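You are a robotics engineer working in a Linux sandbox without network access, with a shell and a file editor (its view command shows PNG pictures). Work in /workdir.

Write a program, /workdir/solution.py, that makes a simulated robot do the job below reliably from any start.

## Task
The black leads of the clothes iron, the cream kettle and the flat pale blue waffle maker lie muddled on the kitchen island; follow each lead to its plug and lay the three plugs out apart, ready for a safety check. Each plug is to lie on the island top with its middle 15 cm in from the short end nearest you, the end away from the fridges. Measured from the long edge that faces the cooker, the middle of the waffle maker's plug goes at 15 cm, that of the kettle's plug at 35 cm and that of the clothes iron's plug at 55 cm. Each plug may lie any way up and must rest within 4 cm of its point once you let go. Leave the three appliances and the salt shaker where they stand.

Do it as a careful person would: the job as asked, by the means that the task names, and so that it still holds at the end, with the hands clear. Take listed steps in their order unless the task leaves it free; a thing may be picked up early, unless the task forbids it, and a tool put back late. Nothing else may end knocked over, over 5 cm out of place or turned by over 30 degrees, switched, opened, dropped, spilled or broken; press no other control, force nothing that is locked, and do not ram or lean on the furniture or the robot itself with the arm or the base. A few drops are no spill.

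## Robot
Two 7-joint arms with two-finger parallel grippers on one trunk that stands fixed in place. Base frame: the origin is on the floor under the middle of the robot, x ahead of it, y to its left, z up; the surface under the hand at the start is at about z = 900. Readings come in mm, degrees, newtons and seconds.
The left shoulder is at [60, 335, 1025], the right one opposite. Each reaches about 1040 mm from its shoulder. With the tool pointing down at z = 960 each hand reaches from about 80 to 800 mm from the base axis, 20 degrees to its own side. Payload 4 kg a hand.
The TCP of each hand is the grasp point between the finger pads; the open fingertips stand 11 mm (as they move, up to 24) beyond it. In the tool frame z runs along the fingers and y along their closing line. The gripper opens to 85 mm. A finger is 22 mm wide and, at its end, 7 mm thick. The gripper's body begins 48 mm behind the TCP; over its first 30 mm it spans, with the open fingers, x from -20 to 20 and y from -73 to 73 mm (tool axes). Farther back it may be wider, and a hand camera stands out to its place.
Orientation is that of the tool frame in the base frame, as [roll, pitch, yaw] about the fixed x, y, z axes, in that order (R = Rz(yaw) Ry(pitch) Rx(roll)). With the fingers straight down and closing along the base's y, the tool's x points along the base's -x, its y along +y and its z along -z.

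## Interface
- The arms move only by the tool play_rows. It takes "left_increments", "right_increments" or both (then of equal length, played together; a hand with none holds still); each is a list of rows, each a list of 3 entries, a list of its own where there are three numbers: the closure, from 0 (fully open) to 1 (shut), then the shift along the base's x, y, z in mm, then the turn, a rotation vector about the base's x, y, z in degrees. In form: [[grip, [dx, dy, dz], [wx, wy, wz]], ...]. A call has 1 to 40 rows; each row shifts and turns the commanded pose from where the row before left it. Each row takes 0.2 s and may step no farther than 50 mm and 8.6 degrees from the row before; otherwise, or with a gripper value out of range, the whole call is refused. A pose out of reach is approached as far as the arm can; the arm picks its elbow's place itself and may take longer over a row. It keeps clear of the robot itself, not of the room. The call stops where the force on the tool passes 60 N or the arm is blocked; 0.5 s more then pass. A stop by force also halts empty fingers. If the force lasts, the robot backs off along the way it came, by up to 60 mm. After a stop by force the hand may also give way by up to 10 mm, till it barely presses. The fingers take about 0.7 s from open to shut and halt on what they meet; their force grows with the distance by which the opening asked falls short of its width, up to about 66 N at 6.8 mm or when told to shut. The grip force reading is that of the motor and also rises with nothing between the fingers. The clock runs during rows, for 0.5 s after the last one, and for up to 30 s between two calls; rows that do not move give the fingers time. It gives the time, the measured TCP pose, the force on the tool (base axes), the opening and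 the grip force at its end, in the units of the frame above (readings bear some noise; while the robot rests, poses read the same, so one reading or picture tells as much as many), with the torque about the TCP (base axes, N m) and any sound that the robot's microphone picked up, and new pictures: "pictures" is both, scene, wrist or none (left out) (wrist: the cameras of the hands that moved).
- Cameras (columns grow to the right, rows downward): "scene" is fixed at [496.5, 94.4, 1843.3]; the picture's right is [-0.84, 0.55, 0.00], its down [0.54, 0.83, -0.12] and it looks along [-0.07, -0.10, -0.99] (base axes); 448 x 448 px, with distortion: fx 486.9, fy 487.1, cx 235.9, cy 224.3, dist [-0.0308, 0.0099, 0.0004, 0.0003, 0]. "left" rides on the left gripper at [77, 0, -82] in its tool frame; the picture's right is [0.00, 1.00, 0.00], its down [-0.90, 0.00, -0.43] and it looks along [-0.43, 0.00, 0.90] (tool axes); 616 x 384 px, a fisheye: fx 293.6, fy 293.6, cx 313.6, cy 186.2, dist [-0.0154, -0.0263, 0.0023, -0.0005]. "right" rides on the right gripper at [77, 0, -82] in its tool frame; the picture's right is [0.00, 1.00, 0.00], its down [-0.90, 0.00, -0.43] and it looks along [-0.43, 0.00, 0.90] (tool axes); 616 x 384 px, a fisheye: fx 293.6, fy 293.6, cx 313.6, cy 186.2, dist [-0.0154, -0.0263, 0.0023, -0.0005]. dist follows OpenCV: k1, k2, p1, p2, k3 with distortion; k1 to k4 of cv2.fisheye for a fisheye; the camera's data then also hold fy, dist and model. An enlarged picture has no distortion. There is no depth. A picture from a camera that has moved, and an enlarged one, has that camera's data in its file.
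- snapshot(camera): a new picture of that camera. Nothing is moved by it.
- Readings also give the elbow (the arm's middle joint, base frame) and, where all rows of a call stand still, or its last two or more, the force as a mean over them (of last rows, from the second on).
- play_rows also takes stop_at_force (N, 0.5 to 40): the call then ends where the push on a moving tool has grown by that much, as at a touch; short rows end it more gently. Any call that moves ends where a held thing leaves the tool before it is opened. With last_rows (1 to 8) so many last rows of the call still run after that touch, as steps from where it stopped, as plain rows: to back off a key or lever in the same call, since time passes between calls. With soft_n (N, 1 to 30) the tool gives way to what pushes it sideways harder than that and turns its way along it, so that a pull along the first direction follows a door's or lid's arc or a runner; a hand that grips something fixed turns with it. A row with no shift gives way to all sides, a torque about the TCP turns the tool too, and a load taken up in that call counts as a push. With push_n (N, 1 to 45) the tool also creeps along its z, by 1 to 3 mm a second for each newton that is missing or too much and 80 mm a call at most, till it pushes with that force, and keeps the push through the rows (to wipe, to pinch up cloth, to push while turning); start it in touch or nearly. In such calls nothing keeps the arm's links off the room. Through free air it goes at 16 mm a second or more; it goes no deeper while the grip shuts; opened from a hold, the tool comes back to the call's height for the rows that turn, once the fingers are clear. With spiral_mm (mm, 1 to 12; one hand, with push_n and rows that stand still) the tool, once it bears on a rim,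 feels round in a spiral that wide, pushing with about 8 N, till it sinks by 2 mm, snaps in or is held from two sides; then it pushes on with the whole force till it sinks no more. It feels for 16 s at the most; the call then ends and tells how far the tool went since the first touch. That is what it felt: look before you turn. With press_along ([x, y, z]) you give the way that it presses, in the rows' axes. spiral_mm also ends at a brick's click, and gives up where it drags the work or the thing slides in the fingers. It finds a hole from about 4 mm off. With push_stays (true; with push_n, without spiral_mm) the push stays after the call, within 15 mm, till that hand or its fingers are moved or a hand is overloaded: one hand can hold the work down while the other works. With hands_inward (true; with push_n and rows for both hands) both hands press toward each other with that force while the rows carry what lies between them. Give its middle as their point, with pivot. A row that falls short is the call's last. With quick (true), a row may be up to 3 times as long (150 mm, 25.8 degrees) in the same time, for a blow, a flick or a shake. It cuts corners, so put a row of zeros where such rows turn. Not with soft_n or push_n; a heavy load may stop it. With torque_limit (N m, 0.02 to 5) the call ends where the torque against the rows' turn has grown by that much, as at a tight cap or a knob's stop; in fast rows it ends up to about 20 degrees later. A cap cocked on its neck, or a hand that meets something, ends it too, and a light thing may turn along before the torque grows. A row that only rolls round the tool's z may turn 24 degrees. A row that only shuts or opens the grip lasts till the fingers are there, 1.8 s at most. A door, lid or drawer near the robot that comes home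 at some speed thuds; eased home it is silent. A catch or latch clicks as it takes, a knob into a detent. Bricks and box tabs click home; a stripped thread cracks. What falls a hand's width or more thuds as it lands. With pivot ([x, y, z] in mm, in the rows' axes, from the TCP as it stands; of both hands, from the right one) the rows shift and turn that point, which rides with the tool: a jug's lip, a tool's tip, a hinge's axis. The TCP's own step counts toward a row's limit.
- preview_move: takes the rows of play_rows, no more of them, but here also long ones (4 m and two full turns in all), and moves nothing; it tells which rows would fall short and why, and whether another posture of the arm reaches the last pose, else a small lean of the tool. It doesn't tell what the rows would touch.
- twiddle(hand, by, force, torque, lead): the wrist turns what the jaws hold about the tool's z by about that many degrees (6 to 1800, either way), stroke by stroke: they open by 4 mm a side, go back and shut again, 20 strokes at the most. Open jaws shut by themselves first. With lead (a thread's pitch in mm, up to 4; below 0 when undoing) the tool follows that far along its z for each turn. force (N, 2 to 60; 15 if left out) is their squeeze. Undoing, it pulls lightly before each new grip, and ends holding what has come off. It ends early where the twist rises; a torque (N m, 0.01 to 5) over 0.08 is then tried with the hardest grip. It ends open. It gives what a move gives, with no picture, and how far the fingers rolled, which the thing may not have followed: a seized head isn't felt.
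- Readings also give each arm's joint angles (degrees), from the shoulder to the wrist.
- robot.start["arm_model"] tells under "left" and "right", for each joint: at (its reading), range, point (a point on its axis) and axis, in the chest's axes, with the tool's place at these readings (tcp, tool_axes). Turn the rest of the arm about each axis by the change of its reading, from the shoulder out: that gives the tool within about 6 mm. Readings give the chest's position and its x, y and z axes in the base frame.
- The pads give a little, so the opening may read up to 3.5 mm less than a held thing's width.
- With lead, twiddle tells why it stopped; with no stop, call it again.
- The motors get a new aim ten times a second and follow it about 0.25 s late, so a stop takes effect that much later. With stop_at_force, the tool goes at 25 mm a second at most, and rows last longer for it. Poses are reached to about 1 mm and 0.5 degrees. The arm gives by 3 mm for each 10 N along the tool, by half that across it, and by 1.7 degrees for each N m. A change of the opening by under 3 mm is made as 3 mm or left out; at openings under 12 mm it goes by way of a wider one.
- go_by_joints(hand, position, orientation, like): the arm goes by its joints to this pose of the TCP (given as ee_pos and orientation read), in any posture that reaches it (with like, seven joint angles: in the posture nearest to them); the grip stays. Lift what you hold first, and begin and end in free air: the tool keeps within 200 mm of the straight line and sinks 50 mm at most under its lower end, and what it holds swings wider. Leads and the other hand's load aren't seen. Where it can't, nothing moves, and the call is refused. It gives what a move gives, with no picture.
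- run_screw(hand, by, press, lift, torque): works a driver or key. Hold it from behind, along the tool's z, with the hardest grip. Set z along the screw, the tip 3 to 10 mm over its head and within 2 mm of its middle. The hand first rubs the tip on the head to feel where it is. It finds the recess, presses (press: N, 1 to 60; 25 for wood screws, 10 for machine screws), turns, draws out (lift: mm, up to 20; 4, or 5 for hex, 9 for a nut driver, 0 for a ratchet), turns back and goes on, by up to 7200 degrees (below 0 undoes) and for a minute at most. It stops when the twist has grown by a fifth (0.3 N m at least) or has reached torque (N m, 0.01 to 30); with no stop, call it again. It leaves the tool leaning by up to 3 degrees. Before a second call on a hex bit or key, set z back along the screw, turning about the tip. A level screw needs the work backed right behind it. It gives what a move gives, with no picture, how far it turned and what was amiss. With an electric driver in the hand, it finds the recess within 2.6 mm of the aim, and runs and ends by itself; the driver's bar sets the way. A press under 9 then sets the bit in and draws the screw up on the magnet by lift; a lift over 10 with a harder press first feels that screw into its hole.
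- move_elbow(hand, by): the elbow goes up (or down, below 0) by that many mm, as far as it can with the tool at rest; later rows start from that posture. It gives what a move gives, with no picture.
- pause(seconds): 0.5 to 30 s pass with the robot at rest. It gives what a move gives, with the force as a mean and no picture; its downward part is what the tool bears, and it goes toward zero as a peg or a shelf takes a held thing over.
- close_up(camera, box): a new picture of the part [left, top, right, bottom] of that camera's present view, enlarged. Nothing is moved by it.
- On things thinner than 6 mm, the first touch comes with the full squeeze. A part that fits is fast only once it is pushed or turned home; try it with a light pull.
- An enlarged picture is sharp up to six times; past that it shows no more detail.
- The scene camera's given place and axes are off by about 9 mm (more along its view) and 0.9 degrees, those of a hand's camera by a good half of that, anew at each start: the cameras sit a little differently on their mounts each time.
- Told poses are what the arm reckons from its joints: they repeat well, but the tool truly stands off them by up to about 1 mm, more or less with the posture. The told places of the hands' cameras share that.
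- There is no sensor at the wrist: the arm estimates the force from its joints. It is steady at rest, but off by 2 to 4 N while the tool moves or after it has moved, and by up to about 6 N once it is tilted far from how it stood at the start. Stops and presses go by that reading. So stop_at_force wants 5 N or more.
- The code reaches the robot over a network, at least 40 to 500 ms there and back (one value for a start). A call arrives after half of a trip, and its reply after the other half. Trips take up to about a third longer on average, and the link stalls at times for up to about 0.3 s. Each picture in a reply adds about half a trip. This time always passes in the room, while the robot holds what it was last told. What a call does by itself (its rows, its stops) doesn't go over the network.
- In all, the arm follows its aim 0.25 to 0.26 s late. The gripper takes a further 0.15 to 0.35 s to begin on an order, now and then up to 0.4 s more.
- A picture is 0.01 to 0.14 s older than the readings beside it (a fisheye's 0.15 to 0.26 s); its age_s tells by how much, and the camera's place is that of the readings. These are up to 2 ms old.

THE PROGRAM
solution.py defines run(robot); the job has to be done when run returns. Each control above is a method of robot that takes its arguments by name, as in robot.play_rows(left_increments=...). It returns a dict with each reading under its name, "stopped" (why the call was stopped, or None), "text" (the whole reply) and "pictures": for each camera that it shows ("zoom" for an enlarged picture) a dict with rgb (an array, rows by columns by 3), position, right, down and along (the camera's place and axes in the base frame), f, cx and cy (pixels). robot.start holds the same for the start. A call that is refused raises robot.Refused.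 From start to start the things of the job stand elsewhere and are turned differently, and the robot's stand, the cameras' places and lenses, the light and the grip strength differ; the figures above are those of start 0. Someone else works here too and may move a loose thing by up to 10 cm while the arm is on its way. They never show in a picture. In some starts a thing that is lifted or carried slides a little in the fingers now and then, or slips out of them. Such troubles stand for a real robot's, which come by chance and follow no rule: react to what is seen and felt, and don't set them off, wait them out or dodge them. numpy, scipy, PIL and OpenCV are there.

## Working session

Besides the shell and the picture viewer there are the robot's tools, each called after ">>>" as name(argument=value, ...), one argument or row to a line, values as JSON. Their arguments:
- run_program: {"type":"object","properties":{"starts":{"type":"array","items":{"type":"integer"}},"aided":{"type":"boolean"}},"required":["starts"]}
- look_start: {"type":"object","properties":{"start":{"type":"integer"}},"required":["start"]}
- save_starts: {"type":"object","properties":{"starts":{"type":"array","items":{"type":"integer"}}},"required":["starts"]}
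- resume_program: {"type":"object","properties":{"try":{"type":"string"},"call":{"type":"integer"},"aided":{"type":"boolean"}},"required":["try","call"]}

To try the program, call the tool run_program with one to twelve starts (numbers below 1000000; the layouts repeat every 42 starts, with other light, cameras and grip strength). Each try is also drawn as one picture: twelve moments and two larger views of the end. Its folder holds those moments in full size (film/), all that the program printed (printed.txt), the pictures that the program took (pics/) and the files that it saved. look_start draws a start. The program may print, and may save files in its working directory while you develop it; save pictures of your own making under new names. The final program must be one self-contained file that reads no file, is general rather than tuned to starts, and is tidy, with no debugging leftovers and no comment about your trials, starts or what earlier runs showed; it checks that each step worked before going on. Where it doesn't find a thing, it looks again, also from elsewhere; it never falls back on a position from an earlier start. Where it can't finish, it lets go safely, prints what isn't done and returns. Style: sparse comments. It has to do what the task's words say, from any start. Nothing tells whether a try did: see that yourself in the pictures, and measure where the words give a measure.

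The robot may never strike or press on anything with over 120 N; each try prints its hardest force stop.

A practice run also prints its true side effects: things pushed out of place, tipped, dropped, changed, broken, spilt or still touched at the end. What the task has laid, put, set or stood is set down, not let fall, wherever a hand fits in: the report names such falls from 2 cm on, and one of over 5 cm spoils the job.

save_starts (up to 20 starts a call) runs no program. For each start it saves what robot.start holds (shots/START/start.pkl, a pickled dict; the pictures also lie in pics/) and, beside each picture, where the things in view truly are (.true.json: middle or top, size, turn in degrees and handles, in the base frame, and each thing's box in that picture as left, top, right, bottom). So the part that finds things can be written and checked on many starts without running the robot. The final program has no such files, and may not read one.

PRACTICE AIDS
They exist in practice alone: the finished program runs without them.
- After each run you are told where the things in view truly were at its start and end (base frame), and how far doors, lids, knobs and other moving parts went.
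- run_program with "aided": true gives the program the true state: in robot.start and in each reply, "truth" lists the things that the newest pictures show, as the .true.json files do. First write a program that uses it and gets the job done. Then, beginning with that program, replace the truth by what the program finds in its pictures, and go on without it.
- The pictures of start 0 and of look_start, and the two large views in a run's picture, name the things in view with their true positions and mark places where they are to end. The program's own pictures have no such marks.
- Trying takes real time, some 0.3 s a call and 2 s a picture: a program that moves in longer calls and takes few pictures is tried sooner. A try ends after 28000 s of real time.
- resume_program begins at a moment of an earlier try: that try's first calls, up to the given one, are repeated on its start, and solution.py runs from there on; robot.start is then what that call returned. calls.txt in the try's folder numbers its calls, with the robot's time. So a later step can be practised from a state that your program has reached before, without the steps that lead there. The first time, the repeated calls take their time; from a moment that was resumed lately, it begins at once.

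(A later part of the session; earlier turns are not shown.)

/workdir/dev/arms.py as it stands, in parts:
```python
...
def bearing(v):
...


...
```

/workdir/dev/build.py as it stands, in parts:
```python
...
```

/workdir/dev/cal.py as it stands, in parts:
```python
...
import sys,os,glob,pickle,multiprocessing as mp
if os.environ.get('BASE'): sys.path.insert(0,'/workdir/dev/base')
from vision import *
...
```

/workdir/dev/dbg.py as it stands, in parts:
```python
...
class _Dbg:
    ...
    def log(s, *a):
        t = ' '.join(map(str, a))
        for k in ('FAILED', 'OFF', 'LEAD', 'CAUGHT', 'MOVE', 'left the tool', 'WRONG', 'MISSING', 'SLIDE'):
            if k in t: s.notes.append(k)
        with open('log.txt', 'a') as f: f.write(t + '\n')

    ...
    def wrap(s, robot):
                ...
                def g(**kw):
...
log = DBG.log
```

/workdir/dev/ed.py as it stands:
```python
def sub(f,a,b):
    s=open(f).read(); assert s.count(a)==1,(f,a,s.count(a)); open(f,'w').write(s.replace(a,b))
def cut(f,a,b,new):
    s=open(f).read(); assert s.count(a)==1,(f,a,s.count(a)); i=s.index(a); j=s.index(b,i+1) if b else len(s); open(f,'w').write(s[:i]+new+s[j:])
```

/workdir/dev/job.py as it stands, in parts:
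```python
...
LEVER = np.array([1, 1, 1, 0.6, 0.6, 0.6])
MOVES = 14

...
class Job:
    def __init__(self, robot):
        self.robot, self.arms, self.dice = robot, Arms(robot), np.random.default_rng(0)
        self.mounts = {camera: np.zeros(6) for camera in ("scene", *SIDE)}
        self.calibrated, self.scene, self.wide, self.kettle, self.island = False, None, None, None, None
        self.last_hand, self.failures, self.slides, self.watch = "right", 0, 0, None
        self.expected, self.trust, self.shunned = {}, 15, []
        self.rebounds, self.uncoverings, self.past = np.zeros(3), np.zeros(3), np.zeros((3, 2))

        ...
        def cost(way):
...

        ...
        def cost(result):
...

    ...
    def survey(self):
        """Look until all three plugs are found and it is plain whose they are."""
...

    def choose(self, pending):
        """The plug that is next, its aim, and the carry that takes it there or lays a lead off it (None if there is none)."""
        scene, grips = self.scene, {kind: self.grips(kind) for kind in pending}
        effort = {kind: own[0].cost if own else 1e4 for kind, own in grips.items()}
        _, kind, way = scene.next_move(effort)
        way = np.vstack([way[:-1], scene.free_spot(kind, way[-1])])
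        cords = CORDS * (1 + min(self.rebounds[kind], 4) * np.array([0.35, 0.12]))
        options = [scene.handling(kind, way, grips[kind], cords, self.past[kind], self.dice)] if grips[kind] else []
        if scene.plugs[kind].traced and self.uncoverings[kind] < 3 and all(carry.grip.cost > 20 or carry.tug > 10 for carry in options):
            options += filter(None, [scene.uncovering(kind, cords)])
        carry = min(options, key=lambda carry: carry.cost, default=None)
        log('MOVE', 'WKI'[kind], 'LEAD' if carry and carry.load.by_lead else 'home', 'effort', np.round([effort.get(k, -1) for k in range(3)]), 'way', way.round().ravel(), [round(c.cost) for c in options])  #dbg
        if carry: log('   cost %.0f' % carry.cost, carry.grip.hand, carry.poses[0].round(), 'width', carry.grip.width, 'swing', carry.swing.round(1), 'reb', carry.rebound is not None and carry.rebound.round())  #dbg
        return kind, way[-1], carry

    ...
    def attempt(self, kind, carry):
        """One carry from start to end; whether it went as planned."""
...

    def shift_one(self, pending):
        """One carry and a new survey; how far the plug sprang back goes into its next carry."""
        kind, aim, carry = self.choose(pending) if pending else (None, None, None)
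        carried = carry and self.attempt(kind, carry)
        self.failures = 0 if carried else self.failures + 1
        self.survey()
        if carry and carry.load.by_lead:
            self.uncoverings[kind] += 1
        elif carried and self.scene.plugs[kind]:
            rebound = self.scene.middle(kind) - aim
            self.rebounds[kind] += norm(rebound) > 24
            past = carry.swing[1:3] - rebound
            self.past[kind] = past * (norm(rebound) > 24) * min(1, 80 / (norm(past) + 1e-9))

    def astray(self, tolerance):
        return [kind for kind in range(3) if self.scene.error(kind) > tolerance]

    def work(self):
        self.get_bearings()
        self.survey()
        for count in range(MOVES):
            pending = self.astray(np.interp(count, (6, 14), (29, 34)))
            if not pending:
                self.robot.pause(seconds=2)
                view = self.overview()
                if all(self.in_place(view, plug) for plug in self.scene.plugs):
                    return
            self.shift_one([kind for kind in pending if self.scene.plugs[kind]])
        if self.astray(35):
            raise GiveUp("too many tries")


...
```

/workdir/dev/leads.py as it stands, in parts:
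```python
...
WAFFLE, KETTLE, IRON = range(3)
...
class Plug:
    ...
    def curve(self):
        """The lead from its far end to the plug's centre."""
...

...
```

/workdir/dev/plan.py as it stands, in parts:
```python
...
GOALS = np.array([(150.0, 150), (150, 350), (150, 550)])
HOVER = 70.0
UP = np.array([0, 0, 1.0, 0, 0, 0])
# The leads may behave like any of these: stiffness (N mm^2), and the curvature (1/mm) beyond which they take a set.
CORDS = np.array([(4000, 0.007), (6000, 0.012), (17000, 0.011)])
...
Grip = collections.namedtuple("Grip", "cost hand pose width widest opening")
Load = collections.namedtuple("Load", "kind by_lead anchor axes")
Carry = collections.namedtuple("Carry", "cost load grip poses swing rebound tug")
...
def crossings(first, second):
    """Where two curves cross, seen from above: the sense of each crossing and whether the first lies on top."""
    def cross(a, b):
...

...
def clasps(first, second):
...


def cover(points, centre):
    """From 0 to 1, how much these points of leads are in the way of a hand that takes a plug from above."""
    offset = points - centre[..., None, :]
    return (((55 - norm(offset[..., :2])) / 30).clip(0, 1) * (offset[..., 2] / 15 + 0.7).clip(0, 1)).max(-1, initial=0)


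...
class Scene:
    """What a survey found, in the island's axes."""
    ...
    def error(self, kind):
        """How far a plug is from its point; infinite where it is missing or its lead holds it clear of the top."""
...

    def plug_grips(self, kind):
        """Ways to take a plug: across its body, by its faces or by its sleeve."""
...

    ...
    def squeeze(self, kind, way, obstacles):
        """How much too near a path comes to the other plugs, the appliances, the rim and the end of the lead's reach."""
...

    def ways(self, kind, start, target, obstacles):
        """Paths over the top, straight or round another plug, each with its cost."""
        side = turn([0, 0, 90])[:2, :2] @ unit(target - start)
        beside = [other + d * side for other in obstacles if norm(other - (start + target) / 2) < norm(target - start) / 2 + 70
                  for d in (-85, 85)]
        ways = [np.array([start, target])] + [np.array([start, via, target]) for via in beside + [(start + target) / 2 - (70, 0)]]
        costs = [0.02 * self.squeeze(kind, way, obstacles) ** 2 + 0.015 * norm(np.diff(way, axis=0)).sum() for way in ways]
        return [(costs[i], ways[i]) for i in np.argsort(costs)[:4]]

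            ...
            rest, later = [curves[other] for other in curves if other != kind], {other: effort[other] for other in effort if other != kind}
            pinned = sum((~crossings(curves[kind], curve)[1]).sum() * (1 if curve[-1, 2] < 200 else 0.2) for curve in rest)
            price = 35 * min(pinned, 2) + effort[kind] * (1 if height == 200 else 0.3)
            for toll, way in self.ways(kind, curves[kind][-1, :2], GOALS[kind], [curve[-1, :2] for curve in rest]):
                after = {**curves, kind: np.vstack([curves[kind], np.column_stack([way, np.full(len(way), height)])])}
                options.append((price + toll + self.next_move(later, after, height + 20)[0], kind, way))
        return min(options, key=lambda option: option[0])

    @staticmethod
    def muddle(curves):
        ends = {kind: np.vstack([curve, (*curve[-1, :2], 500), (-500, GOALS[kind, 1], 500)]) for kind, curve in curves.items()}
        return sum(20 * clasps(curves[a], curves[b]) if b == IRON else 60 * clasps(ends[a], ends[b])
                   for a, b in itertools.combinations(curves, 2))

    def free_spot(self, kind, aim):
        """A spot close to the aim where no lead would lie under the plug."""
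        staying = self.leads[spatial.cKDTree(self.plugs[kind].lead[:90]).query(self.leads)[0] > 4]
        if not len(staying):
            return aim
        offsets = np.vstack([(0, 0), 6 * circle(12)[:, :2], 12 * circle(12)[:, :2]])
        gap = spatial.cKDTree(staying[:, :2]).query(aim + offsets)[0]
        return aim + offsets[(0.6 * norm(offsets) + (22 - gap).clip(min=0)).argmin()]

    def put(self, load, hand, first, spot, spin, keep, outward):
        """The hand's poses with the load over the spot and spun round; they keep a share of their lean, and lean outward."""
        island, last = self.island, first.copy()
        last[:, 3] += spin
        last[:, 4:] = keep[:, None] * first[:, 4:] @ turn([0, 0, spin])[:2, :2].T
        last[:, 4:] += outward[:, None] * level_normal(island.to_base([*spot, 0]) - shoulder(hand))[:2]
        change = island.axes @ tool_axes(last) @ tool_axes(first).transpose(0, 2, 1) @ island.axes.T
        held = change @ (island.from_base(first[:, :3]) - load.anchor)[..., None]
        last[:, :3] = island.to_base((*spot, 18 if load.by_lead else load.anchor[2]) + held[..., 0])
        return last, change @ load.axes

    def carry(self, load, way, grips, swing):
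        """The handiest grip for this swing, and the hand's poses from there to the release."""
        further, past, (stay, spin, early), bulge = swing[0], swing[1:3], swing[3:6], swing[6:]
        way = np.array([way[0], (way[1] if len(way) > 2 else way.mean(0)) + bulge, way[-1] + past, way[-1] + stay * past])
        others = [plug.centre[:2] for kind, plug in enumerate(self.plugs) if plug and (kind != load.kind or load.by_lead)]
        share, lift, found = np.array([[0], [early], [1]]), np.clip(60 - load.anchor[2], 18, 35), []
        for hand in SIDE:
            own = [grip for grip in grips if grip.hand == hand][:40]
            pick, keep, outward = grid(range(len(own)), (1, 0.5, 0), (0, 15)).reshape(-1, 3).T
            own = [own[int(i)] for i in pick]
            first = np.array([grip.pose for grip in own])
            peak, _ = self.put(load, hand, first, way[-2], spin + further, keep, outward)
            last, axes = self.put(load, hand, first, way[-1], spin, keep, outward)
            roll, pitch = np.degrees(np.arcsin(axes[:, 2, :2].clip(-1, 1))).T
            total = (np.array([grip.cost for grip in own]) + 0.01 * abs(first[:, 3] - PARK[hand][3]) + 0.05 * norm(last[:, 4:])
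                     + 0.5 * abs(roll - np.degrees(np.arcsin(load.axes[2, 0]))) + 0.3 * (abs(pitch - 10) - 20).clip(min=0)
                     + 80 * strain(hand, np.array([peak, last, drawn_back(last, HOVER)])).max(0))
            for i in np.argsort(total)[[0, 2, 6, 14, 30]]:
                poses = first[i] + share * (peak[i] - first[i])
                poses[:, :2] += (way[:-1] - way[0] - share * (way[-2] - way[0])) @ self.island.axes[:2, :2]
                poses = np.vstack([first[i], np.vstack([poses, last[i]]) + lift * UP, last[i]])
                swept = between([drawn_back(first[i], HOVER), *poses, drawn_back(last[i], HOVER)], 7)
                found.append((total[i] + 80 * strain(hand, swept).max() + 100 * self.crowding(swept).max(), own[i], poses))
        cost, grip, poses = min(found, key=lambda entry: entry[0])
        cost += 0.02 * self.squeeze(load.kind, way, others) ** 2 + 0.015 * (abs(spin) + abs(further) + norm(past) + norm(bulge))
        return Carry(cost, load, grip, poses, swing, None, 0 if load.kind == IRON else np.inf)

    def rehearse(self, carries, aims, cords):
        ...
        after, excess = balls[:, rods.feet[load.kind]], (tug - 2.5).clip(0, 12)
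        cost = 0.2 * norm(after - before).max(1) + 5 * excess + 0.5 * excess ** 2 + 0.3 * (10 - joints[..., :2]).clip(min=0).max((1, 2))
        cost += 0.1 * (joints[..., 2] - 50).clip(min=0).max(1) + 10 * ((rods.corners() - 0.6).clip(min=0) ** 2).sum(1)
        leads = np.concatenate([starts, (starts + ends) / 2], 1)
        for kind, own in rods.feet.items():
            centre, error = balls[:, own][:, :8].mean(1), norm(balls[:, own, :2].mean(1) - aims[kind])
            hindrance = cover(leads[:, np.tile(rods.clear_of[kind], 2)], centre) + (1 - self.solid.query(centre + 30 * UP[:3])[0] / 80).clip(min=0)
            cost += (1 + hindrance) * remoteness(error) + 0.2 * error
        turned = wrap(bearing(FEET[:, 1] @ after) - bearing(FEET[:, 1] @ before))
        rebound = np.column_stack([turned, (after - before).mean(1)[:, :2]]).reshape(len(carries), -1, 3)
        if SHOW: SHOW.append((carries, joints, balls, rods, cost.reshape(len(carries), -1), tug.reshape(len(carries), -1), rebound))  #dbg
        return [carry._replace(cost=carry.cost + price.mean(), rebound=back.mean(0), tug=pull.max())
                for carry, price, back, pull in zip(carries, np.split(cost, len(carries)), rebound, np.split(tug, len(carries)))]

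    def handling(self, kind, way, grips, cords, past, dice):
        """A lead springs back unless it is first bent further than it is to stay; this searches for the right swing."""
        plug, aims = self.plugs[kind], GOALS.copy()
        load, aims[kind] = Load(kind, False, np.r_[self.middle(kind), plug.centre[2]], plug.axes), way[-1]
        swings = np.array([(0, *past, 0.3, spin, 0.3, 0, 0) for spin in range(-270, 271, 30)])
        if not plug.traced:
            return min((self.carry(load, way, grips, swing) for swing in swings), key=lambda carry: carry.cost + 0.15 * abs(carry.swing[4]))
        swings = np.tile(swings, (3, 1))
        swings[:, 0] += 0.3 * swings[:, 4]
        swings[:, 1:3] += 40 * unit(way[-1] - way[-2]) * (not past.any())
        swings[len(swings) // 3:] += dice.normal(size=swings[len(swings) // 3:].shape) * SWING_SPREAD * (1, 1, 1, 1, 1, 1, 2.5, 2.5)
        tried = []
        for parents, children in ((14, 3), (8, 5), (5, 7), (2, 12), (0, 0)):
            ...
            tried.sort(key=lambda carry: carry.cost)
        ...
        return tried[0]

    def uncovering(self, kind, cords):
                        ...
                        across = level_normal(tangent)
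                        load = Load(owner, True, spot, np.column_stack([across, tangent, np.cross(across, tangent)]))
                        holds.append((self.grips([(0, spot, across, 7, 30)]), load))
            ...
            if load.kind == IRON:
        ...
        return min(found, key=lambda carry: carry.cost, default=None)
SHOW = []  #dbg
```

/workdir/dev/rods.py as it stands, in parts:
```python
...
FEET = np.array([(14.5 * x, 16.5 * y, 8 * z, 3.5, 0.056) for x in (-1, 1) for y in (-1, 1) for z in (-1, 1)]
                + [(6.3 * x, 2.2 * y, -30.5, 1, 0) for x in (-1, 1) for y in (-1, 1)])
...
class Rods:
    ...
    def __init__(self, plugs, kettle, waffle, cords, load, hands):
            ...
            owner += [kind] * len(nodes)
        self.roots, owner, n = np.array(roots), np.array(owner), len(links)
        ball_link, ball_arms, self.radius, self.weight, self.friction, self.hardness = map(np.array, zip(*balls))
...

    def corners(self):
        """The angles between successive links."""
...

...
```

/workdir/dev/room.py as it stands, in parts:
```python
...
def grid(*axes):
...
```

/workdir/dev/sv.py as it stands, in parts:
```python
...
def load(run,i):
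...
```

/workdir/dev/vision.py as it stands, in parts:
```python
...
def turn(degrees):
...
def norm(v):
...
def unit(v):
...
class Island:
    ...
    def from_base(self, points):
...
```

```bash
cd /workdir/dev; export OMP_NUM_THREADS=1 OPENBLAS_NUM_THREADS=1; cat > /tmp/e.py <<'E'
import sys; sys.path.insert(0,'/workdir/dev')
from ed import *
f='plan.py'
sub(f,'HOVER = 70.0\n','PARKING = grid((150, 220), (220, 300, 430)).reshape(-1, 2)\nHOVER, HOP = 70.0, 70.0\n')
sub(f,'"kind by_lead anchor axes")','"kind by_lead anchor axes hops")')
sub(f,'''def cover(points, centre):''','''def hooks(waffle, kettle):
    """How often the two short leads stay hooked together when their plugs are lifted out in the better order."""
    def lifted(curve, kind, height):
        return np.vstack([curve, (*curve[-1, :2], height), (-500, GOALS[kind, 1], height)])

    return min(clasps(lifted(waffle, WAFFLE, 500), lifted(kettle, KETTLE, height)) for height in (490, 510))


def cover(points, centre):''')
cut(f,'    def ways(self, kind, start','    def free_spot','')
sub(f,'''        others = [plug.centre[:2] for kind, plug in enumerate(self.plugs) if plug and (kind != load.kind or load.by_lead)]
        share, lift, found = np.array([[0], [early], [1]]), np.clip(60 - load.anchor[2], 18, 35), []
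''','''        others = [plug.centre[:2] for kind, plug in enumerate(self.plugs) if plug and (kind != load.kind or load.by_lead) and not load.hops]
        share, lift, found = np.array([[0], [early], [1]]), HOP if load.hops else np.clip(60 - load.anchor[2], 18, 35), []
''')
sub(f,'''        turned = wrap(bearing(FEET''','''        if WAFFLE in plugs and KETTLE in plugs:
            cost += 40 * np.array([hooks(*pair) for pair in zip(rods.curves(WAFFLE), rods.curves(KETTLE))])
        turned = wrap(bearing(FEET''')
sub(f,"Load(kind, False, np.r_[self.middle(kind), plug.centre[2]], plug.axes), way[-1]","Load(kind, False, np.r_[self.middle(kind), plug.centre[2]], plug.axes, hops), way[-1]")
sub(f,"def handling(self, kind, way, grips, cords, past, dice):","def handling(self, kind, way, hops, grips, cords, past, dice):")
sub(f,"np.cross(across, tangent)]))","np.cross(across, tangent)]), False)")
sub(f,'''SHOW = []  #dbg''','''

class Order:
    """Searches for the order of carries that brings the plugs home with the fewest leads hooked together."""

    def __init__(self, scene, effort, hook):
        self.scene, self.effort, self.hook = scene, effort, hook

    def toll(self, kind, way, obstacles):
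        return 0.02 * self.scene.squeeze(kind, way, obstacles) ** 2 + 0.015 * norm(np.diff(way, axis=0)).sum()

    def ways_home(self, kind, start, obstacles):
        """Paths over the top, straight or round another plug, each with its cost."""
        goal = GOALS[kind]
        middle, side = (start + goal) / 2, turn([0, 0, 90])[:2, :2] @ unit(goal - start)
        beside = [other + d * side for other in obstacles if norm(other - middle) < norm(goal - middle) + 70 for d in (-85, 85)]
        ways = [np.array([start, goal])] + [np.array([start, via, goal]) for via in beside + [middle - (70, 0)]]
        return sorted(((self.toll(kind, way, obstacles), way) for way in ways), key=lambda option: option[0])[:4]

    def detours(self, kind, curves, obstacles, parks):
        """To unhook the short leads, one plug hops over the other, which may first have to make room: (cost, way, parks left)."""
        start, over = curves[kind][-1, :2], curves[WAFFLE + KETTLE - kind][-2:, :2].mean(0)
        for spot in PARKING[norm(PARKING[:, None] - [start, *obstacles]).min(1) > 65]:
            hop, straight = np.array([start, over, spot]), np.array([start, spot])
            yield 10 + self.toll(kind, hop, []), hop, 0
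            if parks > 1:
                yield 10 + self.toll(kind, straight, obstacles), straight, parks - 1

    def muddle(self, curves):
        return sum(20 * clasps(curves[a], curves[b]) if b == IRON else self.hook * hooks(curves[a], curves[b])
                   for a, b in itertools.combinations(curves, 2))

    def best(self, pending, parks=0, curves=None, height=200):
        """(cost, plug, way) of the first carry. Each carry lays a lead higher than those before it."""
        curves = curves or {kind: plug.curve() for kind, plug in enumerate(self.scene.plugs) if plug}
        if not pending:
            return self.muddle(curves), None, None
        options = []
        for kind in {WAFFLE, KETTLE} if parks else pending:
            rest = [curves[other] for other in curves if other != kind]
            start, obstacles = curves[kind][-1, :2], [curve[-1, :2] for curve in rest]
            pinned = sum((~crossings(curves[kind], curve)[1]).sum() * (1 if curve[-1, 2] < 200 else 0.2) for curve in rest)
            price = 35 * min(pinned, 2) + self.effort[kind] * (1 if height == 200 else 0.3)
            later = pending | {kind} if parks else pending - {kind}
            moves = self.detours(kind, curves, obstacles, parks) if parks else [(*way, 0) for way in self.ways_home(kind, start, obstacles)]
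            for toll, way, left in moves:
                after = {**curves, kind: np.vstack([curves[kind], np.column_stack([way, np.full(len(way), height)])])}
                options.append((price + toll + self.best(later, left, after, height + 20)[0], kind, way))
        return min(options, key=lambda option: option[0])

    def next_move(self, pending):
        """The plug that is next, its way, and whether that is a detour."""
        _, kind, way = self.best(pending)
        short = pending - {IRON}
        if kind != IRON and all(plug and plug.traced for plug in self.scene.plugs[:IRON]):
            direct = self.best(short)[0]
            for parks in (1, 2) if direct > self.hook else ():
                cost, *detour = self.best(short, parks)
                log('   detour', parks, round(direct), round(cost), detour[0], detour[1].round().ravel())  #dbg
                if cost < direct:
                    return *detour, True
        return kind, way, False
SHOW = []  #dbg''')
f='rods.py'
sub(f,"self.roots, owner, n = np.array(roots), np.array(owner), len(links)","self.roots, self.owner, owner, n = np.array(roots), np.array(owner), np.array(owner), len(links)")
sub(f,'''    def corners(self):''','''    def curves(self, kind):
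        """Each copy of this lead, from its far end to the plug's centre."""
        links, roots = self.arms[:, :self.parts[0]][:, self.owner == kind], self.roots[self.owner == kind]
        return roots[0] + np.cumsum(np.pad(links, ((0, 0), (1, 0), (0, 0))), 1)

    def corners(self):''')
f='job.py'
cut(f,'    def choose(self, pending):','        options += filter','''    def choose(self, pending):
        """The plug that is next, its aim, and the carry that takes it there or lays a lead off it (None if there is none)."""
        scene = self.scene
        grips = {kind: self.grips(kind) for kind, plug in enumerate(scene.plugs) if plug}
        effort = {kind: own[0].cost if own else 1e4 for kind, own in grips.items()}
        kind, way, detour = Order(scene, effort, 60 * (1 + self.drags)).next_move(pending)
        way = np.vstack([way[:-1], scene.free_spot(kind, way[-1])])
        cords = CORDS * (1 + min(self.rebounds[kind], 4) * np.array([0.35, 0.12]))
        self.past[kind] *= not detour
        options = [scene.handling(kind, way, detour, grips[kind], cords, self.past[kind], self.dice)] if grips[kind] else []
        if scene.plugs[kind].traced and self.uncoverings[kind] < 3 and all(carry.grip.cost > 20 or carry.tug > 10 for carry in options):
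    ''')
sub(f,"    \n" if False else "            options += filter","            options += filter")
sub(f,"'LEAD' if carry and carry.load.by_lead else 'home'","'LEAD' if carry and carry.load.by_lead else 'PARK' if detour else 'home'")
sub(f,"self.last_hand, self.failures, self.slides, self.watch = \"right\", 0, 0, None","self.last_hand, self.failures, self.slides, self.drags, self.watch = \"right\", 0, 0, 0, None")
cut(f,'    def shift_one(self, pending):','    def astray','''    def shift_one(self, pending):
        """One carry and a new survey; how far the plug sprang back goes into its next carry."""
        kind, aim, carry = self.choose(pending) if pending else (None, None, None)
        carried = carry and self.attempt(kind, carry)
        self.failures = 0 if carried else self.failures + 1
        self.survey()
        self.drags += len(self.astray(40) - pending - {kind, IRON})
        if carry and carry.load.by_lead:
            self.uncoverings[kind] += 1
        elif carried and self.scene.plugs[kind] and not carry.load.hops:
            rebound = self.scene.middle(kind) - aim
            self.rebounds[kind] += norm(rebound) > 24
            past = carry.swing[1:3] - rebound
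            self.past[kind] = past * (norm(rebound) > 24) * min(1, 80 / (norm(past) + 1e-9))

''')
sub(f,"return [kind for kind in range(3) if self.scene.error(kind) > tolerance]","return {kind for kind in range(3) if self.scene.error(kind) > tolerance}")
sub(f,"self.shift_one([kind for kind in pending if self.scene.plugs[kind]])","self.shift_one({kind for kind in pending if self.scene.plugs[kind]})")
sub(f,"MOVES = 14","MOVES = 18")
sub('dbg.py',"'LEAD', 'CAUGHT'","'LEAD', 'PARK', 'CAUGHT'")
E
python /tmp/e.py; grep -n "options += filter" -B3 -A3 job.py
cat > t58.py <<'E'
"""order planner on recorded surveys: run:i[:hook]"""
import sys,time
from job import *
import job as J
from sv import load
def scene_of(run,i):
    d,isl,plugs=load(run,i)
    return d,Scene(isl,d['solid'],isl.from_base(np.r_[d['K'],900])[:2],plugs,d['leads'],d['strays'])
if __name__=='__main__':
  for a in sys.argv[1:]:
    run,i,*h=a.split(':'); d,sc=scene_of(run,int(i)); t=time.time()
    eff={k:(g[0].cost if g else 1e4) for k in range(3) for g in [sc.plug_grips(k)]}
    pend={k for k in range(3) if sc.error(k)>29}
    if not pend: continue
    k,way,det=Order(sc,eff,int(h[0]) if h else 60).next_move(pend)
    print(a,pend,'WKI'[k],way.round().ravel(),det,'%.1fs'%(time.time()-t),flush=True)
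E
python t58.py 023_start53:{0,1,2,3,4,5,6} 023_start53:{4,5,6,7,13,14}:120 023_start50:{0,1,2,3,4} 015_start29:{0,1,2,3,4} 016_start30:{0,1,2,3,7,8} 021_start28:0 023_start46:0 022_start80:0 017_start41:0 016_start33:0
```

```text
191-        self.past[kind] *= not detour
192-        options = [scene.handling(kind, way, detour, grips[kind], cords, self.past[kind], self.dice)] if grips[kind] else []
193-        if scene.plugs[kind].traced and self.uncoverings[kind] < 3 and all(carry.grip.cost > 20 or carry.tug > 10 for carry in options):
194:            options += filter(None, [scene.uncovering(kind, cords)])
195-        carry = min(options, key=lambda carry: carry.cost, default=None)
196-        log('MOVE', 'WKI'[kind], 'LEAD' if carry and carry.load.by_lead else 'PARK' if detour else 'home', 'effort', np.round([effort.get(k, -1) for k in range(3)]), 'way', way.round().ravel(), [round(c.cost) for c in options])  #dbg
197-        if carry: log('   cost %.0f' % carry.cost, carry.grip.hand, carry.poses[0].round(), 'width', carry.grip.width, 'swing', carry.swing.round(1), 'reb', carry.rebound is not None and carry.rebound.round())  #dbg
   detour 1 145 149 1 [217. 428. 257. 305. 150. 430.]
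   detour 2 145 149 1 [217. 428. 257. 305. 150. 430.]
023_start53:0 {0, 1, 2} W [240. 308. 150. 150.] False 2.4s
023_start53:1 {1, 2} I [259. 514. 150. 550.] False 0.3s
   detour 1 167 135 0 [145. 178. 126. 207. 220. 220.]
023_start53:2 {1} W [145. 178. 126. 207. 220. 220.] True 0.4s
   detour 1 148 188 0 [151. 205. 107. 245. 220. 220.]
   detour 2 148 186 1 [106. 240. 150. 300.]
023_start53:3 {0, 1} K [106. 240. 150. 350.] False 2.3s
   detour 1 102 73 1 [139. 364. 171. 225. 150. 300.]
023_start53:4 {0} K [139. 364. 171. 225. 150. 300.] True 0.3s
   detour 1 120 143 0 [142. 148. 125. 220. 220. 220.]
   detour 2 120 124 0 [142. 148. 220. 300.]
023_start53:5 {1} K [121. 224. 150. 350.] False 1.7s
   detour 1 104 156 0 [158. 235. 137. 354. 220. 300.]
   detour 2 104 156 0 [158. 235. 137. 354. 220. 300.]
023_start53:6 {0} W [158. 235. 150. 150.] False 0.7s
   detour 1 162 73 1 [139. 364. 171. 225. 150. 300.]
023_start53:4:120 {0} K [139. 364. 171. 225. 150. 300.] True 0.2s
   detour 1 180 203 0 [142. 148. 125. 220. 220. 220.]
   detour 2 180 124 0 [142. 148. 220. 300.]
023_start53:5:120 {1} W [142. 148. 220. 300.] True 1.6s
   detour 1 164 216 0 [158. 235. 137. 354. 220. 300.]
   detour 2 164 186 1 [134. 354. 220. 300.]
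023_start53:6:120 {0} W [158. 235. 150. 150.] False 0.7s
   detour 1 179 98 1 [116. 257. 150. 196. 220. 220.]
023_start53:7:120 {0, 1} K [116. 257. 150. 196. 220. 220.] True 0.3s
   detour 1 225 242 0 [149. 137. 157. 184. 220. 220.]
   detour 2 225 203 0 [149. 137. 150. 430.]
023_start53:13:120 {1} W [149. 137. 150. 430.] True 1.8s
   detour 1 170 224 0 [151. 217. 149. 366. 220. 220.]
   detour 2 170 198 1 [148. 365. 220. 300.]
023_start53:14:120 {0} W [151. 217. 150. 150.] False 1.1s
   detour 1 93 120 0 [232. 213. 262. 327. 150. 220.]
   detour 2 93 99 0 [232. 213. 150. 220.]
023_start50:0 {0, 1, 2} W [232. 213. 150. 150.] False 1.0s
023_start50:1 {1, 2} I [212. 421. 150. 550.] False 0.3s
   detour 1 106 67 0 [147. 151. 234. 314. 220. 430.]
023_start50:2 {1} W [147. 151. 234. 314. 220. 430.] True 0.4s
   detour 1 97 85 0 [127. 258. 130. 346. 220. 220.]
023_start50:3 {0} W [127. 258. 130. 346. 220. 220.] True 0.2s
   detour 1 96 88 0 [158. 155. 115. 338. 220. 220.]
023_start50:4 {1} W [158. 155. 115. 338. 220. 220.] True 0.4s
   detour 1 130 110 0 [283. 298. 232. 341. 220. 220.]
015_start29:0 {0, 1, 2} W [283. 298. 232. 341. 220. 220.] True 0.9s
   detour 1 130 136 1 [234. 358. 270. 307. 220. 220.]
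   detour 2 130 136 1 [234. 358. 270. 307. 220. 220.]
015_start29:1 {0, 1} K [234. 358. 150. 350.] False 2.2s
   detour 1 126 85 0 [162. 137. 143. 225. 220. 220.]
015_start29:2 {1} W [162. 137. 143. 225. 220. 220.] True 0.3s
   detour 1 106 104 0 [168. 206. 166. 338. 220. 430.]
015_start29:3 {0} W [168. 206. 166. 338. 220. 430.] True 0.2s
   detour 1 121 90 0 [152. 163. 201. 326. 150. 300.]
015_start29:4 {1} W [152. 163. 201. 326. 150. 300.] True 0.2s
016_start30:0 {0, 1, 2} W [196. 201. 150. 150.] False 0.2s
016_start30:1 {1, 2} I [209. 463. 150. 550.] False 0.2s
   detour 1 143 80 0 [156. 152. 237. 284. 220. 430.]
016_start30:2 {1} W [156. 152. 237. 284. 220. 430.] True 0.2s
   detour 1 132 70 0 [168. 172. 237. 284. 220. 430.]
016_start30:3 {1} W [168. 172. 237. 284. 220. 430.] True 0.4s
   detour 1 73 74 0 [139. 164. 222. 340. 150. 300.]
   detour 2 73 73 0 [139. 164. 150. 300.]
016_start30:7 {1} K [222. 356. 150. 350.] False 1.3s
   detour 1 118 130 1 [151. 351. 147. 227. 150. 430.]
   detour 2 118 130 1 [151. 351. 147. 227. 150. 430.]
016_start30:8 {0} W [133. 220. 150. 150.] False 1.2s
   detour 1 159 181 1 [267. 370. 251. 236. 220. 300.]
   detour 2 159 181 1 [267. 370. 251. 236. 220. 300.]
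021_start28:0 {0, 1, 2} W [250. 220. 150. 150.] False 1.6s
   detour 1 83 98 0 [282. 262. 213. 408. 220. 300.]
   detour 2 83 98 0 [282. 262. 213. 408. 220. 300.]
023_start46:0 {0, 1, 2} W [282. 262. 150. 150.] False 3.1s
022_start80:0 {0, 1, 2} I [248. 417. 150. 550.] False 0.6s
017_start41:0 {0, 1, 2} W [226. 211. 150. 150.] False 0.2s
016_start33:0 {0, 1, 2} I [228. 440. 150. 550.] False 0.3s
```

```bash
cd /workdir/dev; export OMP_NUM_THREADS=1 OPENBLAS_NUM_THREADS=1; cat > /tmp/e.py <<'E'
import sys; sys.path.insert(0,'/workdir/dev')
from ed import *
f='plan.py'
old=open('base/plan_023.py').read()
methods=old[old.index('    def ways(self, kind, start'):old.index('    @staticmethod\n    def muddle')]
cut(f,'\n\nclass Order:','SHOW = []  #dbg','')
sub(f,'PARKING = grid((150, 220), (220, 300, 430)).reshape(-1, 2)\n','')
sub(f,'    def free_spot',methods+'''    @staticmethod
    def muddle(curves):
        return sum(20 * clasps(curves[a], curves[b]) if b == IRON else 60 * hooks(curves[a], curves[b])
                   for a, b in itertools.combinations(curves, 2))

    def hooked(self):
        short = self.plugs[:IRON]
        return all(plug and plug.traced for plug in short) and hooks(*(plug.curve() for plug in short)) > 0

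    def untwisting(self, make_room):
        """Where the short leads are twisted together, their plugs hop over each other in turn: the next plug and its spot, or None."""
        curves = [plug.curve() for plug in self.plugs[:IRON]]
        twist = crossings(*(np.vstack([curve, curve[-1] - (0, 0, 100), curve[-1] - (700, 0, 100)]) for curve in curves))[0].sum()
        back, last = (1, GOALS[WAFFLE, 1]) if twist * TWIST > 0 else (-1, GOALS[KETTLE, 1])
        room = [back * (curve[-1, 1] - last) for curve in curves]
        under, top = np.argsort(room)
        log('   twist', twist, np.round(room))  #dbg
        if abs(twist) < 2 or room[under] < 125 and not make_room:
            return None
        kind, u, offset = (top, 150, 70) if room[under] >= 125 else (under, 190, 150) if room[top] > 190 else (top, 150, 240)
        return int(kind), np.array([u, last + back * offset])

    def free_spot''')
sub(f,'HOVER, HOP = 70.0, 70.0\n','HOVER, HOP = 70.0, 70.0\nTWIST = 1\n')
E
python /tmp/e.py
cat > t58.py <<'E'
"""order planner on recorded surveys: run:i"""
import sys,time
from job import *
import job as J, plan
from sv import load
plan.log=lambda *a:print(*a,end=' ')
def scene_of(run,i):
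    d,isl,plugs=load(run,i)
    return d,Scene(isl,d['solid'],isl.from_base(np.r_[d['K'],900])[:2],plugs,d['leads'],d['strays'])
if __name__=='__main__':
  for a in sys.argv[1:]:
    run,i,*h=a.split(':'); d,sc=scene_of(run,int(i)); t=time.time()
    print(a,sc.hooked(),[sc.middle(k).round() for k in (0,1)],end=''); print(sc.untwisting(True))
E
python t58.py 023_start53:{0,1,2,3,4,5,6,7,13,14} 023_start50:{0,1,2,3,4,5} 015_start29:{0,1,2,3,4} 016_start30:{0,1,2,3,7,8} 021_start28:0 023_start46:0 022_start80:0 017_start41:0 016_start33:0 015_start27:{3,5,6} 015_start20:4;  python sv.py 023_start50 0 1 2 3 4 015_start29 0 1 2 3 4 016_start30 0 1 7 8 021_start28 0
```

```text
023_start53:0 True [array([240., 307.]), array([217., 428.])]   twist 0.0 [ 42. -78.] None
023_start53:1 True [array([144., 168.]), array([124., 195.])]   twist 0.0 [180. 150.] None
023_start53:2 True [array([143., 176.]), array([123., 198.])]   twist 0.0 [172. 145.] None
023_start53:3 True [array([151., 197.]), array([105., 249.])]   twist 0.0 [145. 110.] None
023_start53:4 True [array([160., 210.]), array([147., 363.])]   twist 0.0 [134. -14.] None
023_start53:5 True [array([145., 142.]), array([125., 232.])]   twist 0.0 [202. 126.] None
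023_start53:6 True [array([155., 229.]), array([143., 355.])]   twist 0.0 [115.  -4.] None
023_start53:7 True [array([143., 178.]), array([125., 262.])]   twist 0.0 [164.  93.] None
023_start53:13 True [array([145., 140.]), array([164., 184.])]   twist 0.0 [213. 167.] None
023_start53:14 True [array([150., 210.]), array([151., 356.])]   twist 0.0 [133. -15.] None
023_start50:0 True [array([232., 212.]), array([278., 324.])]   twist 0.0 [137.  26.] None
023_start50:1 True [array([146., 149.]), array([249., 305.])]   twist 0.0 [200.  44.] None
023_start50:2 True [array([146., 150.]), array([249., 306.])]   twist 0.0 [199.  44.] None
023_start50:3 True [array([125., 253.]), array([133., 343.])]   twist 0.0 [92. 13.] None
023_start50:4 True [array([156., 152.]), array([116., 334.])]   twist 0.0 [195.  22.] None
023_start50:5 True [array([158., 156.]), array([154., 345.])]   twist 0.0 [191.   9.] None
015_start29:0 True [array([284., 298.]), array([234., 359.])]   twist 0.0 [52. -8.] None
015_start29:1 True [array([285., 298.]), array([234., 359.])]   twist 0.0 [52. -8.] None
015_start29:2 True [array([169., 138.]), array([126., 218.])]   twist 0.0 [213. 123.] None
015_start29:3 True [array([175., 206.]), array([163., 357.])]   twist 0.0 [144.  -3.] None
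015_start29:4 True [array([159., 164.]), array([199., 345.])]   twist 0.0 [187.   8.] None
016_start30:0 False [array([196., 201.]), array([254., 311.])]   twist -1.0 [149.  40.] None
016_start30:1 True [array([154., 152.]), array([254., 292.])]   twist 0.0 [198.  59.] None
016_start30:2 True [array([154., 151.]), array([254., 292.])]   twist 0.0 [198.  59.] None
016_start30:3 True [array([167., 172.]), array([254., 292.])]   twist 0.0 [178.  59.] None
016_start30:7 False [array([138., 163.]), array([222., 356.])]   twist 0.0 [186.  -6.] None
016_start30:8 True [array([138., 213.]), array([150., 350.])]   twist 0.0 [130.  -1.] None
021_start28:0 True [array([250., 220.]), array([267., 369.])]   twist 0.0 [130. -20.] None
023_start46:0 False [array([281., 262.]), array([209., 392.])]   twist 0.0 [ 88. -42.] None
022_start80:0 False [array([309., 178.]), array([178., 292.])]   twist 0.0 [172.  59.] None
017_start41:0 False [array([224., 211.]), array([160., 303.])]   twist 0.0 [139.  52.] None
016_start33:0 False [array([221., 149.]), array([223., 262.])]   twist 0.0 [202.  88.] None
015_start27:3 False [array([255., 517.]), array([224., 462.])]   twist 1.0 [360. 312.] None
015_start27:5 False [array([255., 520.]), array([164., 360.])]   twist 1.0 [362. 209.] None
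015_start27:6 True [array([135., 179.]), array([193., 255.])]   twist 0.0 [178.  90.] None
015_start20:4 False [array([297., 415.]), array([150., 352.])]   twist 1.0 [270. 202.] None
```

View /workdir/view/a.png

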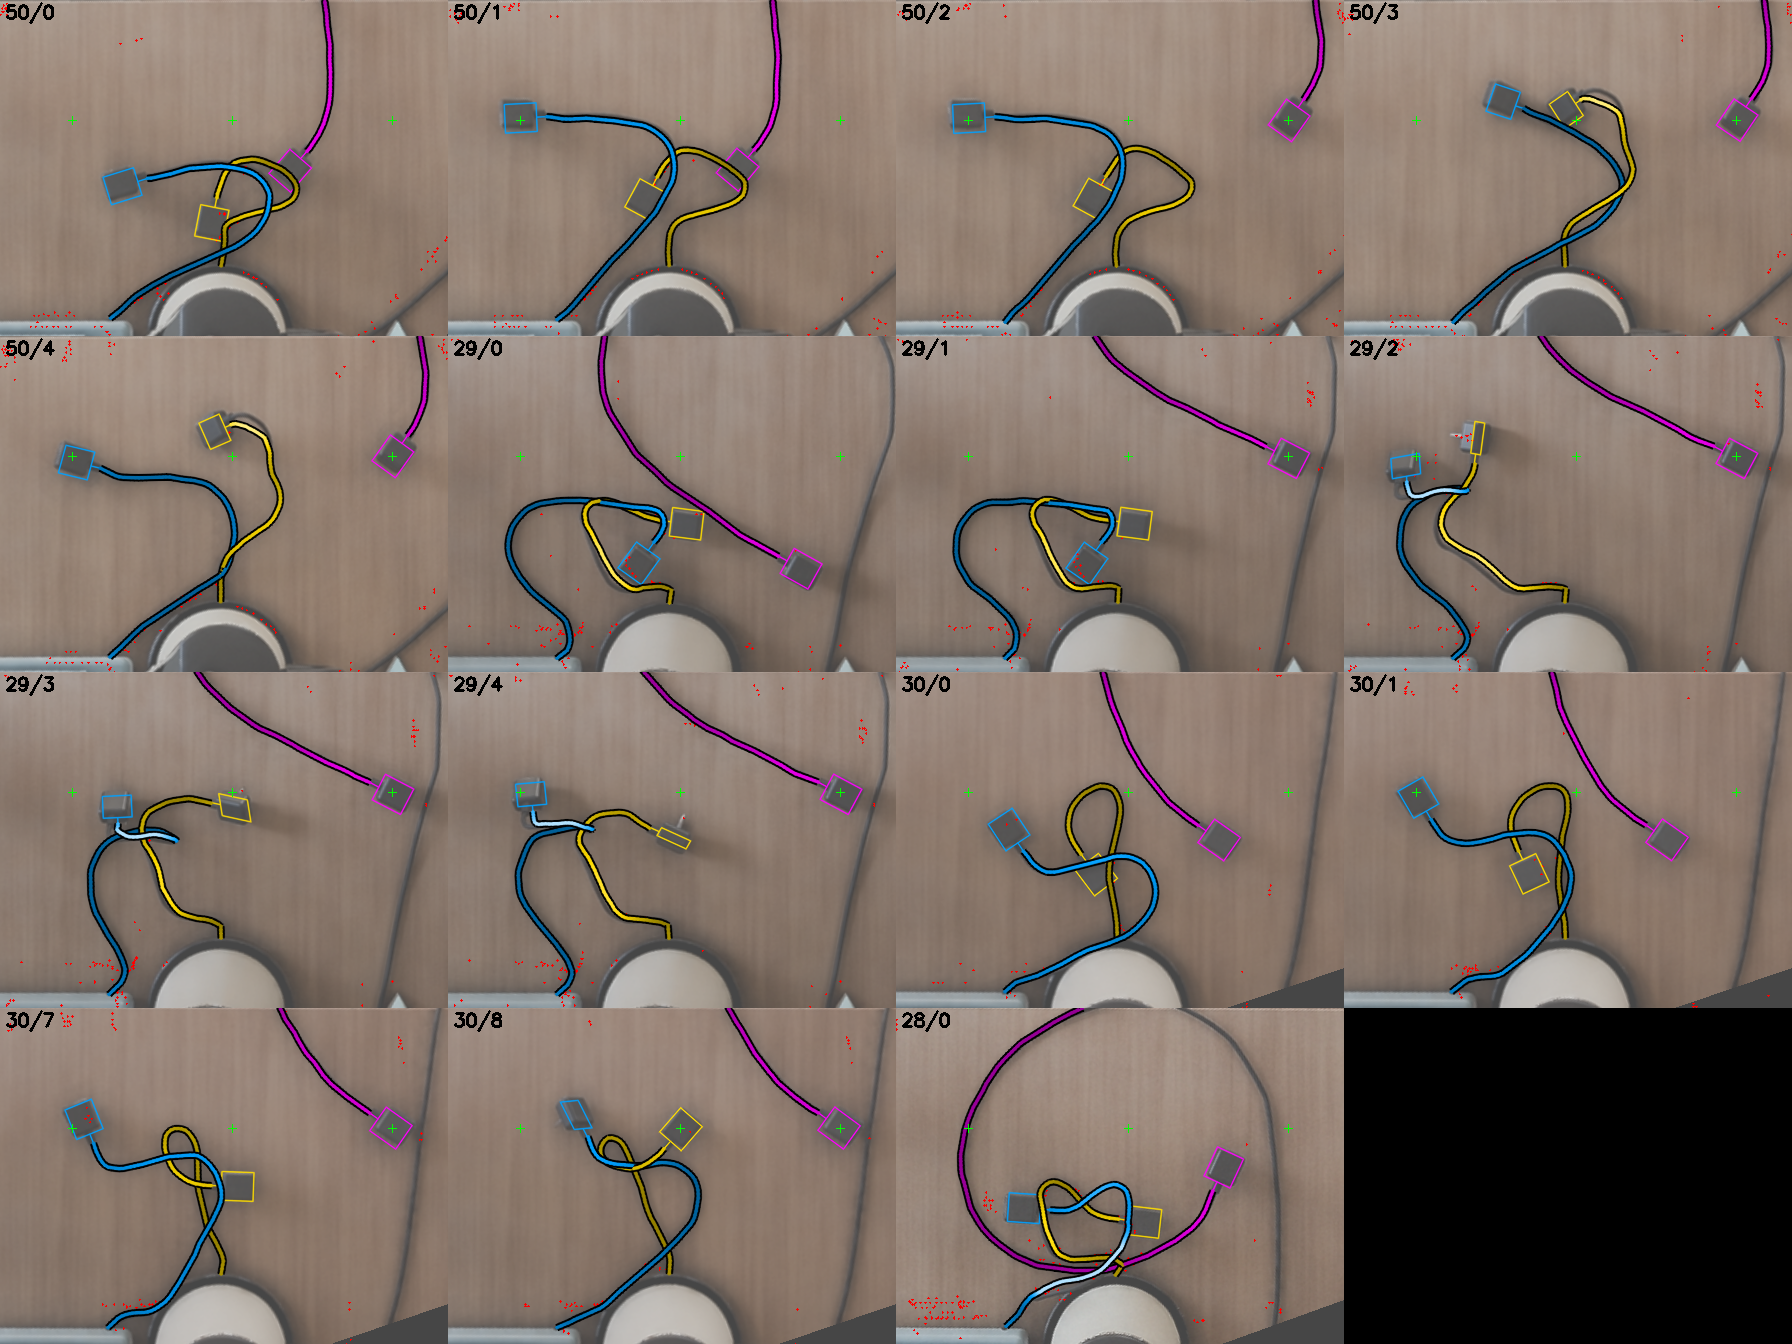

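```bash
cd /workdir/dev; export OMP_NUM_THREADS=1 OPENBLAS_NUM_THREADS=1; cat > /tmp/e.py <<'E'
import sys; sys.path.insert(0,'/workdir/dev')
from ed import *
f='plan.py'
sub(f,'TWIST = 1\n','')
cut(f,'    def hooked(self):','    def free_spot','''    def untwisting(self):
        """Where the short leads are twisted together, their plugs hop over each other in turn: the next plug and its way, or None."""
        if not all(plug and plug.traced for plug in self.plugs[:IRON]):
            return None
        curves = [plug.curve() for plug in self.plugs[:IRON]]
        sense, above = crossings(*(np.vstack([curve, curve[-1] - (0, 0, 100), curve[-1] - (700, 0, 100)]) for curve in curves))
        twist = sense[above].sum() - sense[~above].sum()
        back, end = (1, GOALS[WAFFLE, 1]) if twist > 0 else (-1, GOALS[KETTLE, 1])
        room = [back * (curve[-1, 1] - end) for curve in curves]
        under, top = np.argsort(room).tolist()
        log('   twist', twist, np.round(room))  #dbg
        if abs(twist) == 1:
            kind, u, offset = top, 150, np.clip(room[under] - 75, -70, 0)
        elif room[under] > 120:
            kind, u, offset = top, 150, min(room[under] - 75, 80)
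        else:
            kind, u, offset = (under, 180, 155) if room[top] > 185 else (top, 150, 250)
        return (kind, np.array([self.middle(kind), (u, end + back * offset)])) if twist else None

''')
f='job.py'
sub(f,'''        kind, way, detour = Order(scene, effort, 60 * (1 + self.drags)).next_move(pending)
''','''        detour = scene.untwisting() if self.drags > 1 else None
        kind, way = detour or scene.next_move({kind: effort[kind] for kind in pending})[1:]
''')
sub(f,"way, detour, grips[kind]","way, bool(detour), grips[kind]")
sub(f,"MOVES = 18","MOVES = 20")
sub(f,"np.interp(count, (6, 14), (29, 34))","np.interp(count, (6, 14), (29, 34))")
E
python /tmp/e.py; sed -i 's/sc.hooked(),//; s/untwisting(True)/untwisting()/' t58.py; python t58.py 023_start53:{0,1,2,3,4,5,6,7,13,14} 023_start50:{3,4,5} 015_start29:{0,2,3,4} 016_start30:8 021_start28:0 | tr -d '\n' | sed 's/ \+/ /g; s/0[12][0-9]_start/\n/g; s/array//g'; echo; cat optview.py | head -40
```

```text
53:0 [([240., 307.]), ([217., 428.])] twist 2.0 [158. 278.] (1, ([[216.60275262, 427.58513178], [150. , 230. ]]))
53:1 [([144., 168.]), ([124., 195.])] twist 2.0 [20. 50.] (1, ([[123.55223235, 194.79783924], [150. , 400. ]]))
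53:2 [([143., 176.]), ([123., 198.])] twist 2.0 [28. 55.] (1, ([[123.35691527, 198.00624726], [150. , 400. ]]))
53:3 [([151., 197.]), ([105., 249.])] twist 2.0 [55. 90.] (1, ([[104.88239461, 248.53217007], [150. , 400. ]]))
53:4 [([160., 210.]), ([147., 363.])] twist 2.0 [ 66. 214.] (0, ([[160.26883566, 209.63976925], [180. , 305. ]]))
53:5 [([145., 142.]), ([125., 232.])] twist 2.0 [-2. 74.] (1, ([[125.44785941, 232.44087796], [150. , 400. ]]))
53:6 [([155., 229.]), ([143., 355.])] twist 2.0 [ 85. 204.] (0, ([[155.2088792 , 228.73219015], [180. , 305. ]]))
53:7 [([143., 178.]), ([125., 262.])] twist 2.0 [ 36. 107.] (1, ([[124.79855842, 261.92821624], [150. , 400. ]]))
53:13 [([145., 140.]), ([164., 184.])] twist 2.0 [-13. 33.] (1, ([[163.59645912, 184.33053121], [150. , 400. ]]))
53:14 [([150., 210.]), ([151., 356.])] twist 2.0 [ 67. 215.] (0, ([[149.92710358, 209.62259126], [180. , 305. ]]))
50:3 [([125., 253.]), ([133., 343.])] twist 2.0 [108. 187.] (0, ([[124.53635442, 253.19745151], [180. , 305. ]]))
50:4 [([156., 152.]), ([116., 334.])] twist 2.0 [ 5. 178.] (1, ([[116.33735981, 334.21619214], [150. , 400. ]]))
50:5 [([158., 156.]), ([154., 345.])] twist 2.0 [ 9. 191.] (0, ([[157.91668892, 155.6629097 ], [180. , 305. ]]))
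29:0 [([284., 298.]), ([234., 359.])] twist 0.0 [52. -8.] None
29:2 [([169., 138.]), ([126., 218.])] twist -2.0 [213. 123.] (0, ([[169.1419373 , 138.3193839 ], [150. , 301.57787681]]))
29:3 [([175., 206.]), ([163., 357.])] twist -2.0 [144. -3.] (0, ([[174.73017548, 206.22686255], [150. , 100. ]]))
29:4 [([159., 164.]), ([199., 345.])] twist -2.0 [187. 8.] (1, ([[199.0039873 , 345.30807257], [180. , 195. ]]))
30:8 [([138., 213.]), ([150., 350.])] twist 2.0 [ 70. 201.] (0, ([[137.97482144, 213.3736958 ], [180. , 305. ]]))
28:0 [([250., 220.]), ([267., 369.])] twist 2.0 [ 70. 220.] (0, ([[249.82386792, 219.55644412], [180. , 305. ]]))
import numpy as np
from aided1 import *
rng=np.random.default_rng(1)
u=np.array([1,-1,0])/2**.5; v=np.array([1,1,0])/2**.5; B=np.array([u,v,[0,0,1]])
Os=[np.array([x,y,900.]) for x,y in((193,-132),(264,-132),(299,-96),(264,-61),(229,-96))]
g=np.mgrid[10:400:35,30:690:40].reshape(2,-1).T.astype(float); g=g[(np.hypot(g[:,0]-419,g[:,1]-336)>88)]
P=np.c_[g,np.full(len(g),15.)]
w=np.where((g[:,0]>110)&(g[:,0]<340)&(g[:,1]>100)&(g[:,1]<570),1,.25)
w[np.hypot(g[:,0]-320,g[:,1]-300)<70]=2; w[np.hypot(g[:,0]-370,g[:,1]-220)<50]=2
ts=np.array([[np.cos(a),np.sin(a),0] for a in np.arange(4)*np.pi/4]); ns=np.cross([0,0,1],ts)
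C=np.array([[0,1,0],[-.9027,0,-.4304],[-.4304,0,.9027]])
def info(eye,ok,f=294):
    ray=P-eye; d=np.linalg.norm(ray,axis=1)
    for s in np.linspace(0.02,.7,25):
        Q=P-ray*s; ok=ok&~((np.hypot(Q[:,0]-419,Q[:,1]-336)<78)&(Q[:,2]<230))
    n=unit(np.cross(ts[None],ray[:,None])); a=(n*ns).sum(-1); b=n[...,2]
    k=(ok/(0.8**2+(d/f*.6)**2))[:,None]*(ray[:,2]/d<-.45)[:,None]
    return np.stack([a*a*k,a*b*k,b*b*k],-1)
def cand(h):
    while 1:
        q=np.array([rng.uniform(-120,320),rng.uniform(-50,720),rng.uniform(130,300),rng.uniform(*((-110,0) if h=='right' else (170,300))),*rng.uniform(-30,30,2)]).round()
        M=tool_axes(q)
        if any(strain(h,O+q[:3]@B,M)>0 or posture(h,O+q[:3]@B,M)[0]<550 for O in Os): continue
        H=q[:3]+HAND[:,:3]@M.T@B.T
        if (np.hypot(H[:,0]-419,H[:,1]-336)-HAND[:,3]).min()<150 or (H[:,2]-HAND[:,3]).min()<115: continue
        eye=q[:3]+B@M@[77,0,-82]; c=(P-eye)@B@M@C.T
        r=np.hypot(c[:,0],c[:,1]); t=np.arctan2(r,c[:,2]); x=294*t*c[:,0]/r; y=294*t*c[:,1]/r
        ok=(t<.95)&(y>-180)&(y<190)&~((abs(x)>95)&(y>40))
        return q,info(eye,ok)
cs={h:[cand(h) for _ in range(1500)] for h in SIDE}
I={h:np.array([c[1] for c in cs[h]]) for h in SIDE}
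base=info(np.array([200,330,930.]),np.ones(len(P),bool),900)
def score(J):
    lam=(J[...,0]+J[...,2])/2-np.hypot((J[...,0]-J[...,2])/2,J[...,1])
    return (np.log(lam+.03).mean(-1)*w).sum(-1)/w.sum()
for hs in (['right']*4+['left']*3,['right']*4+['left']*4):
  best=(-9,)
  for rep in range(3):
    sel=[rng.integers(1500) for h in hs]
    for it in range(4):
```

```bash
cd /workdir/dev; python - <<'E'
from ed import *
sub('plan.py',"(under, 180, 155) if room[top] > 185","(under, 205, 150) if room[top] > 188")
sub('job.py',"if self.drags > 1 else None","if self.drags else None")
E
python build.py
```

```text
1684 lines
```

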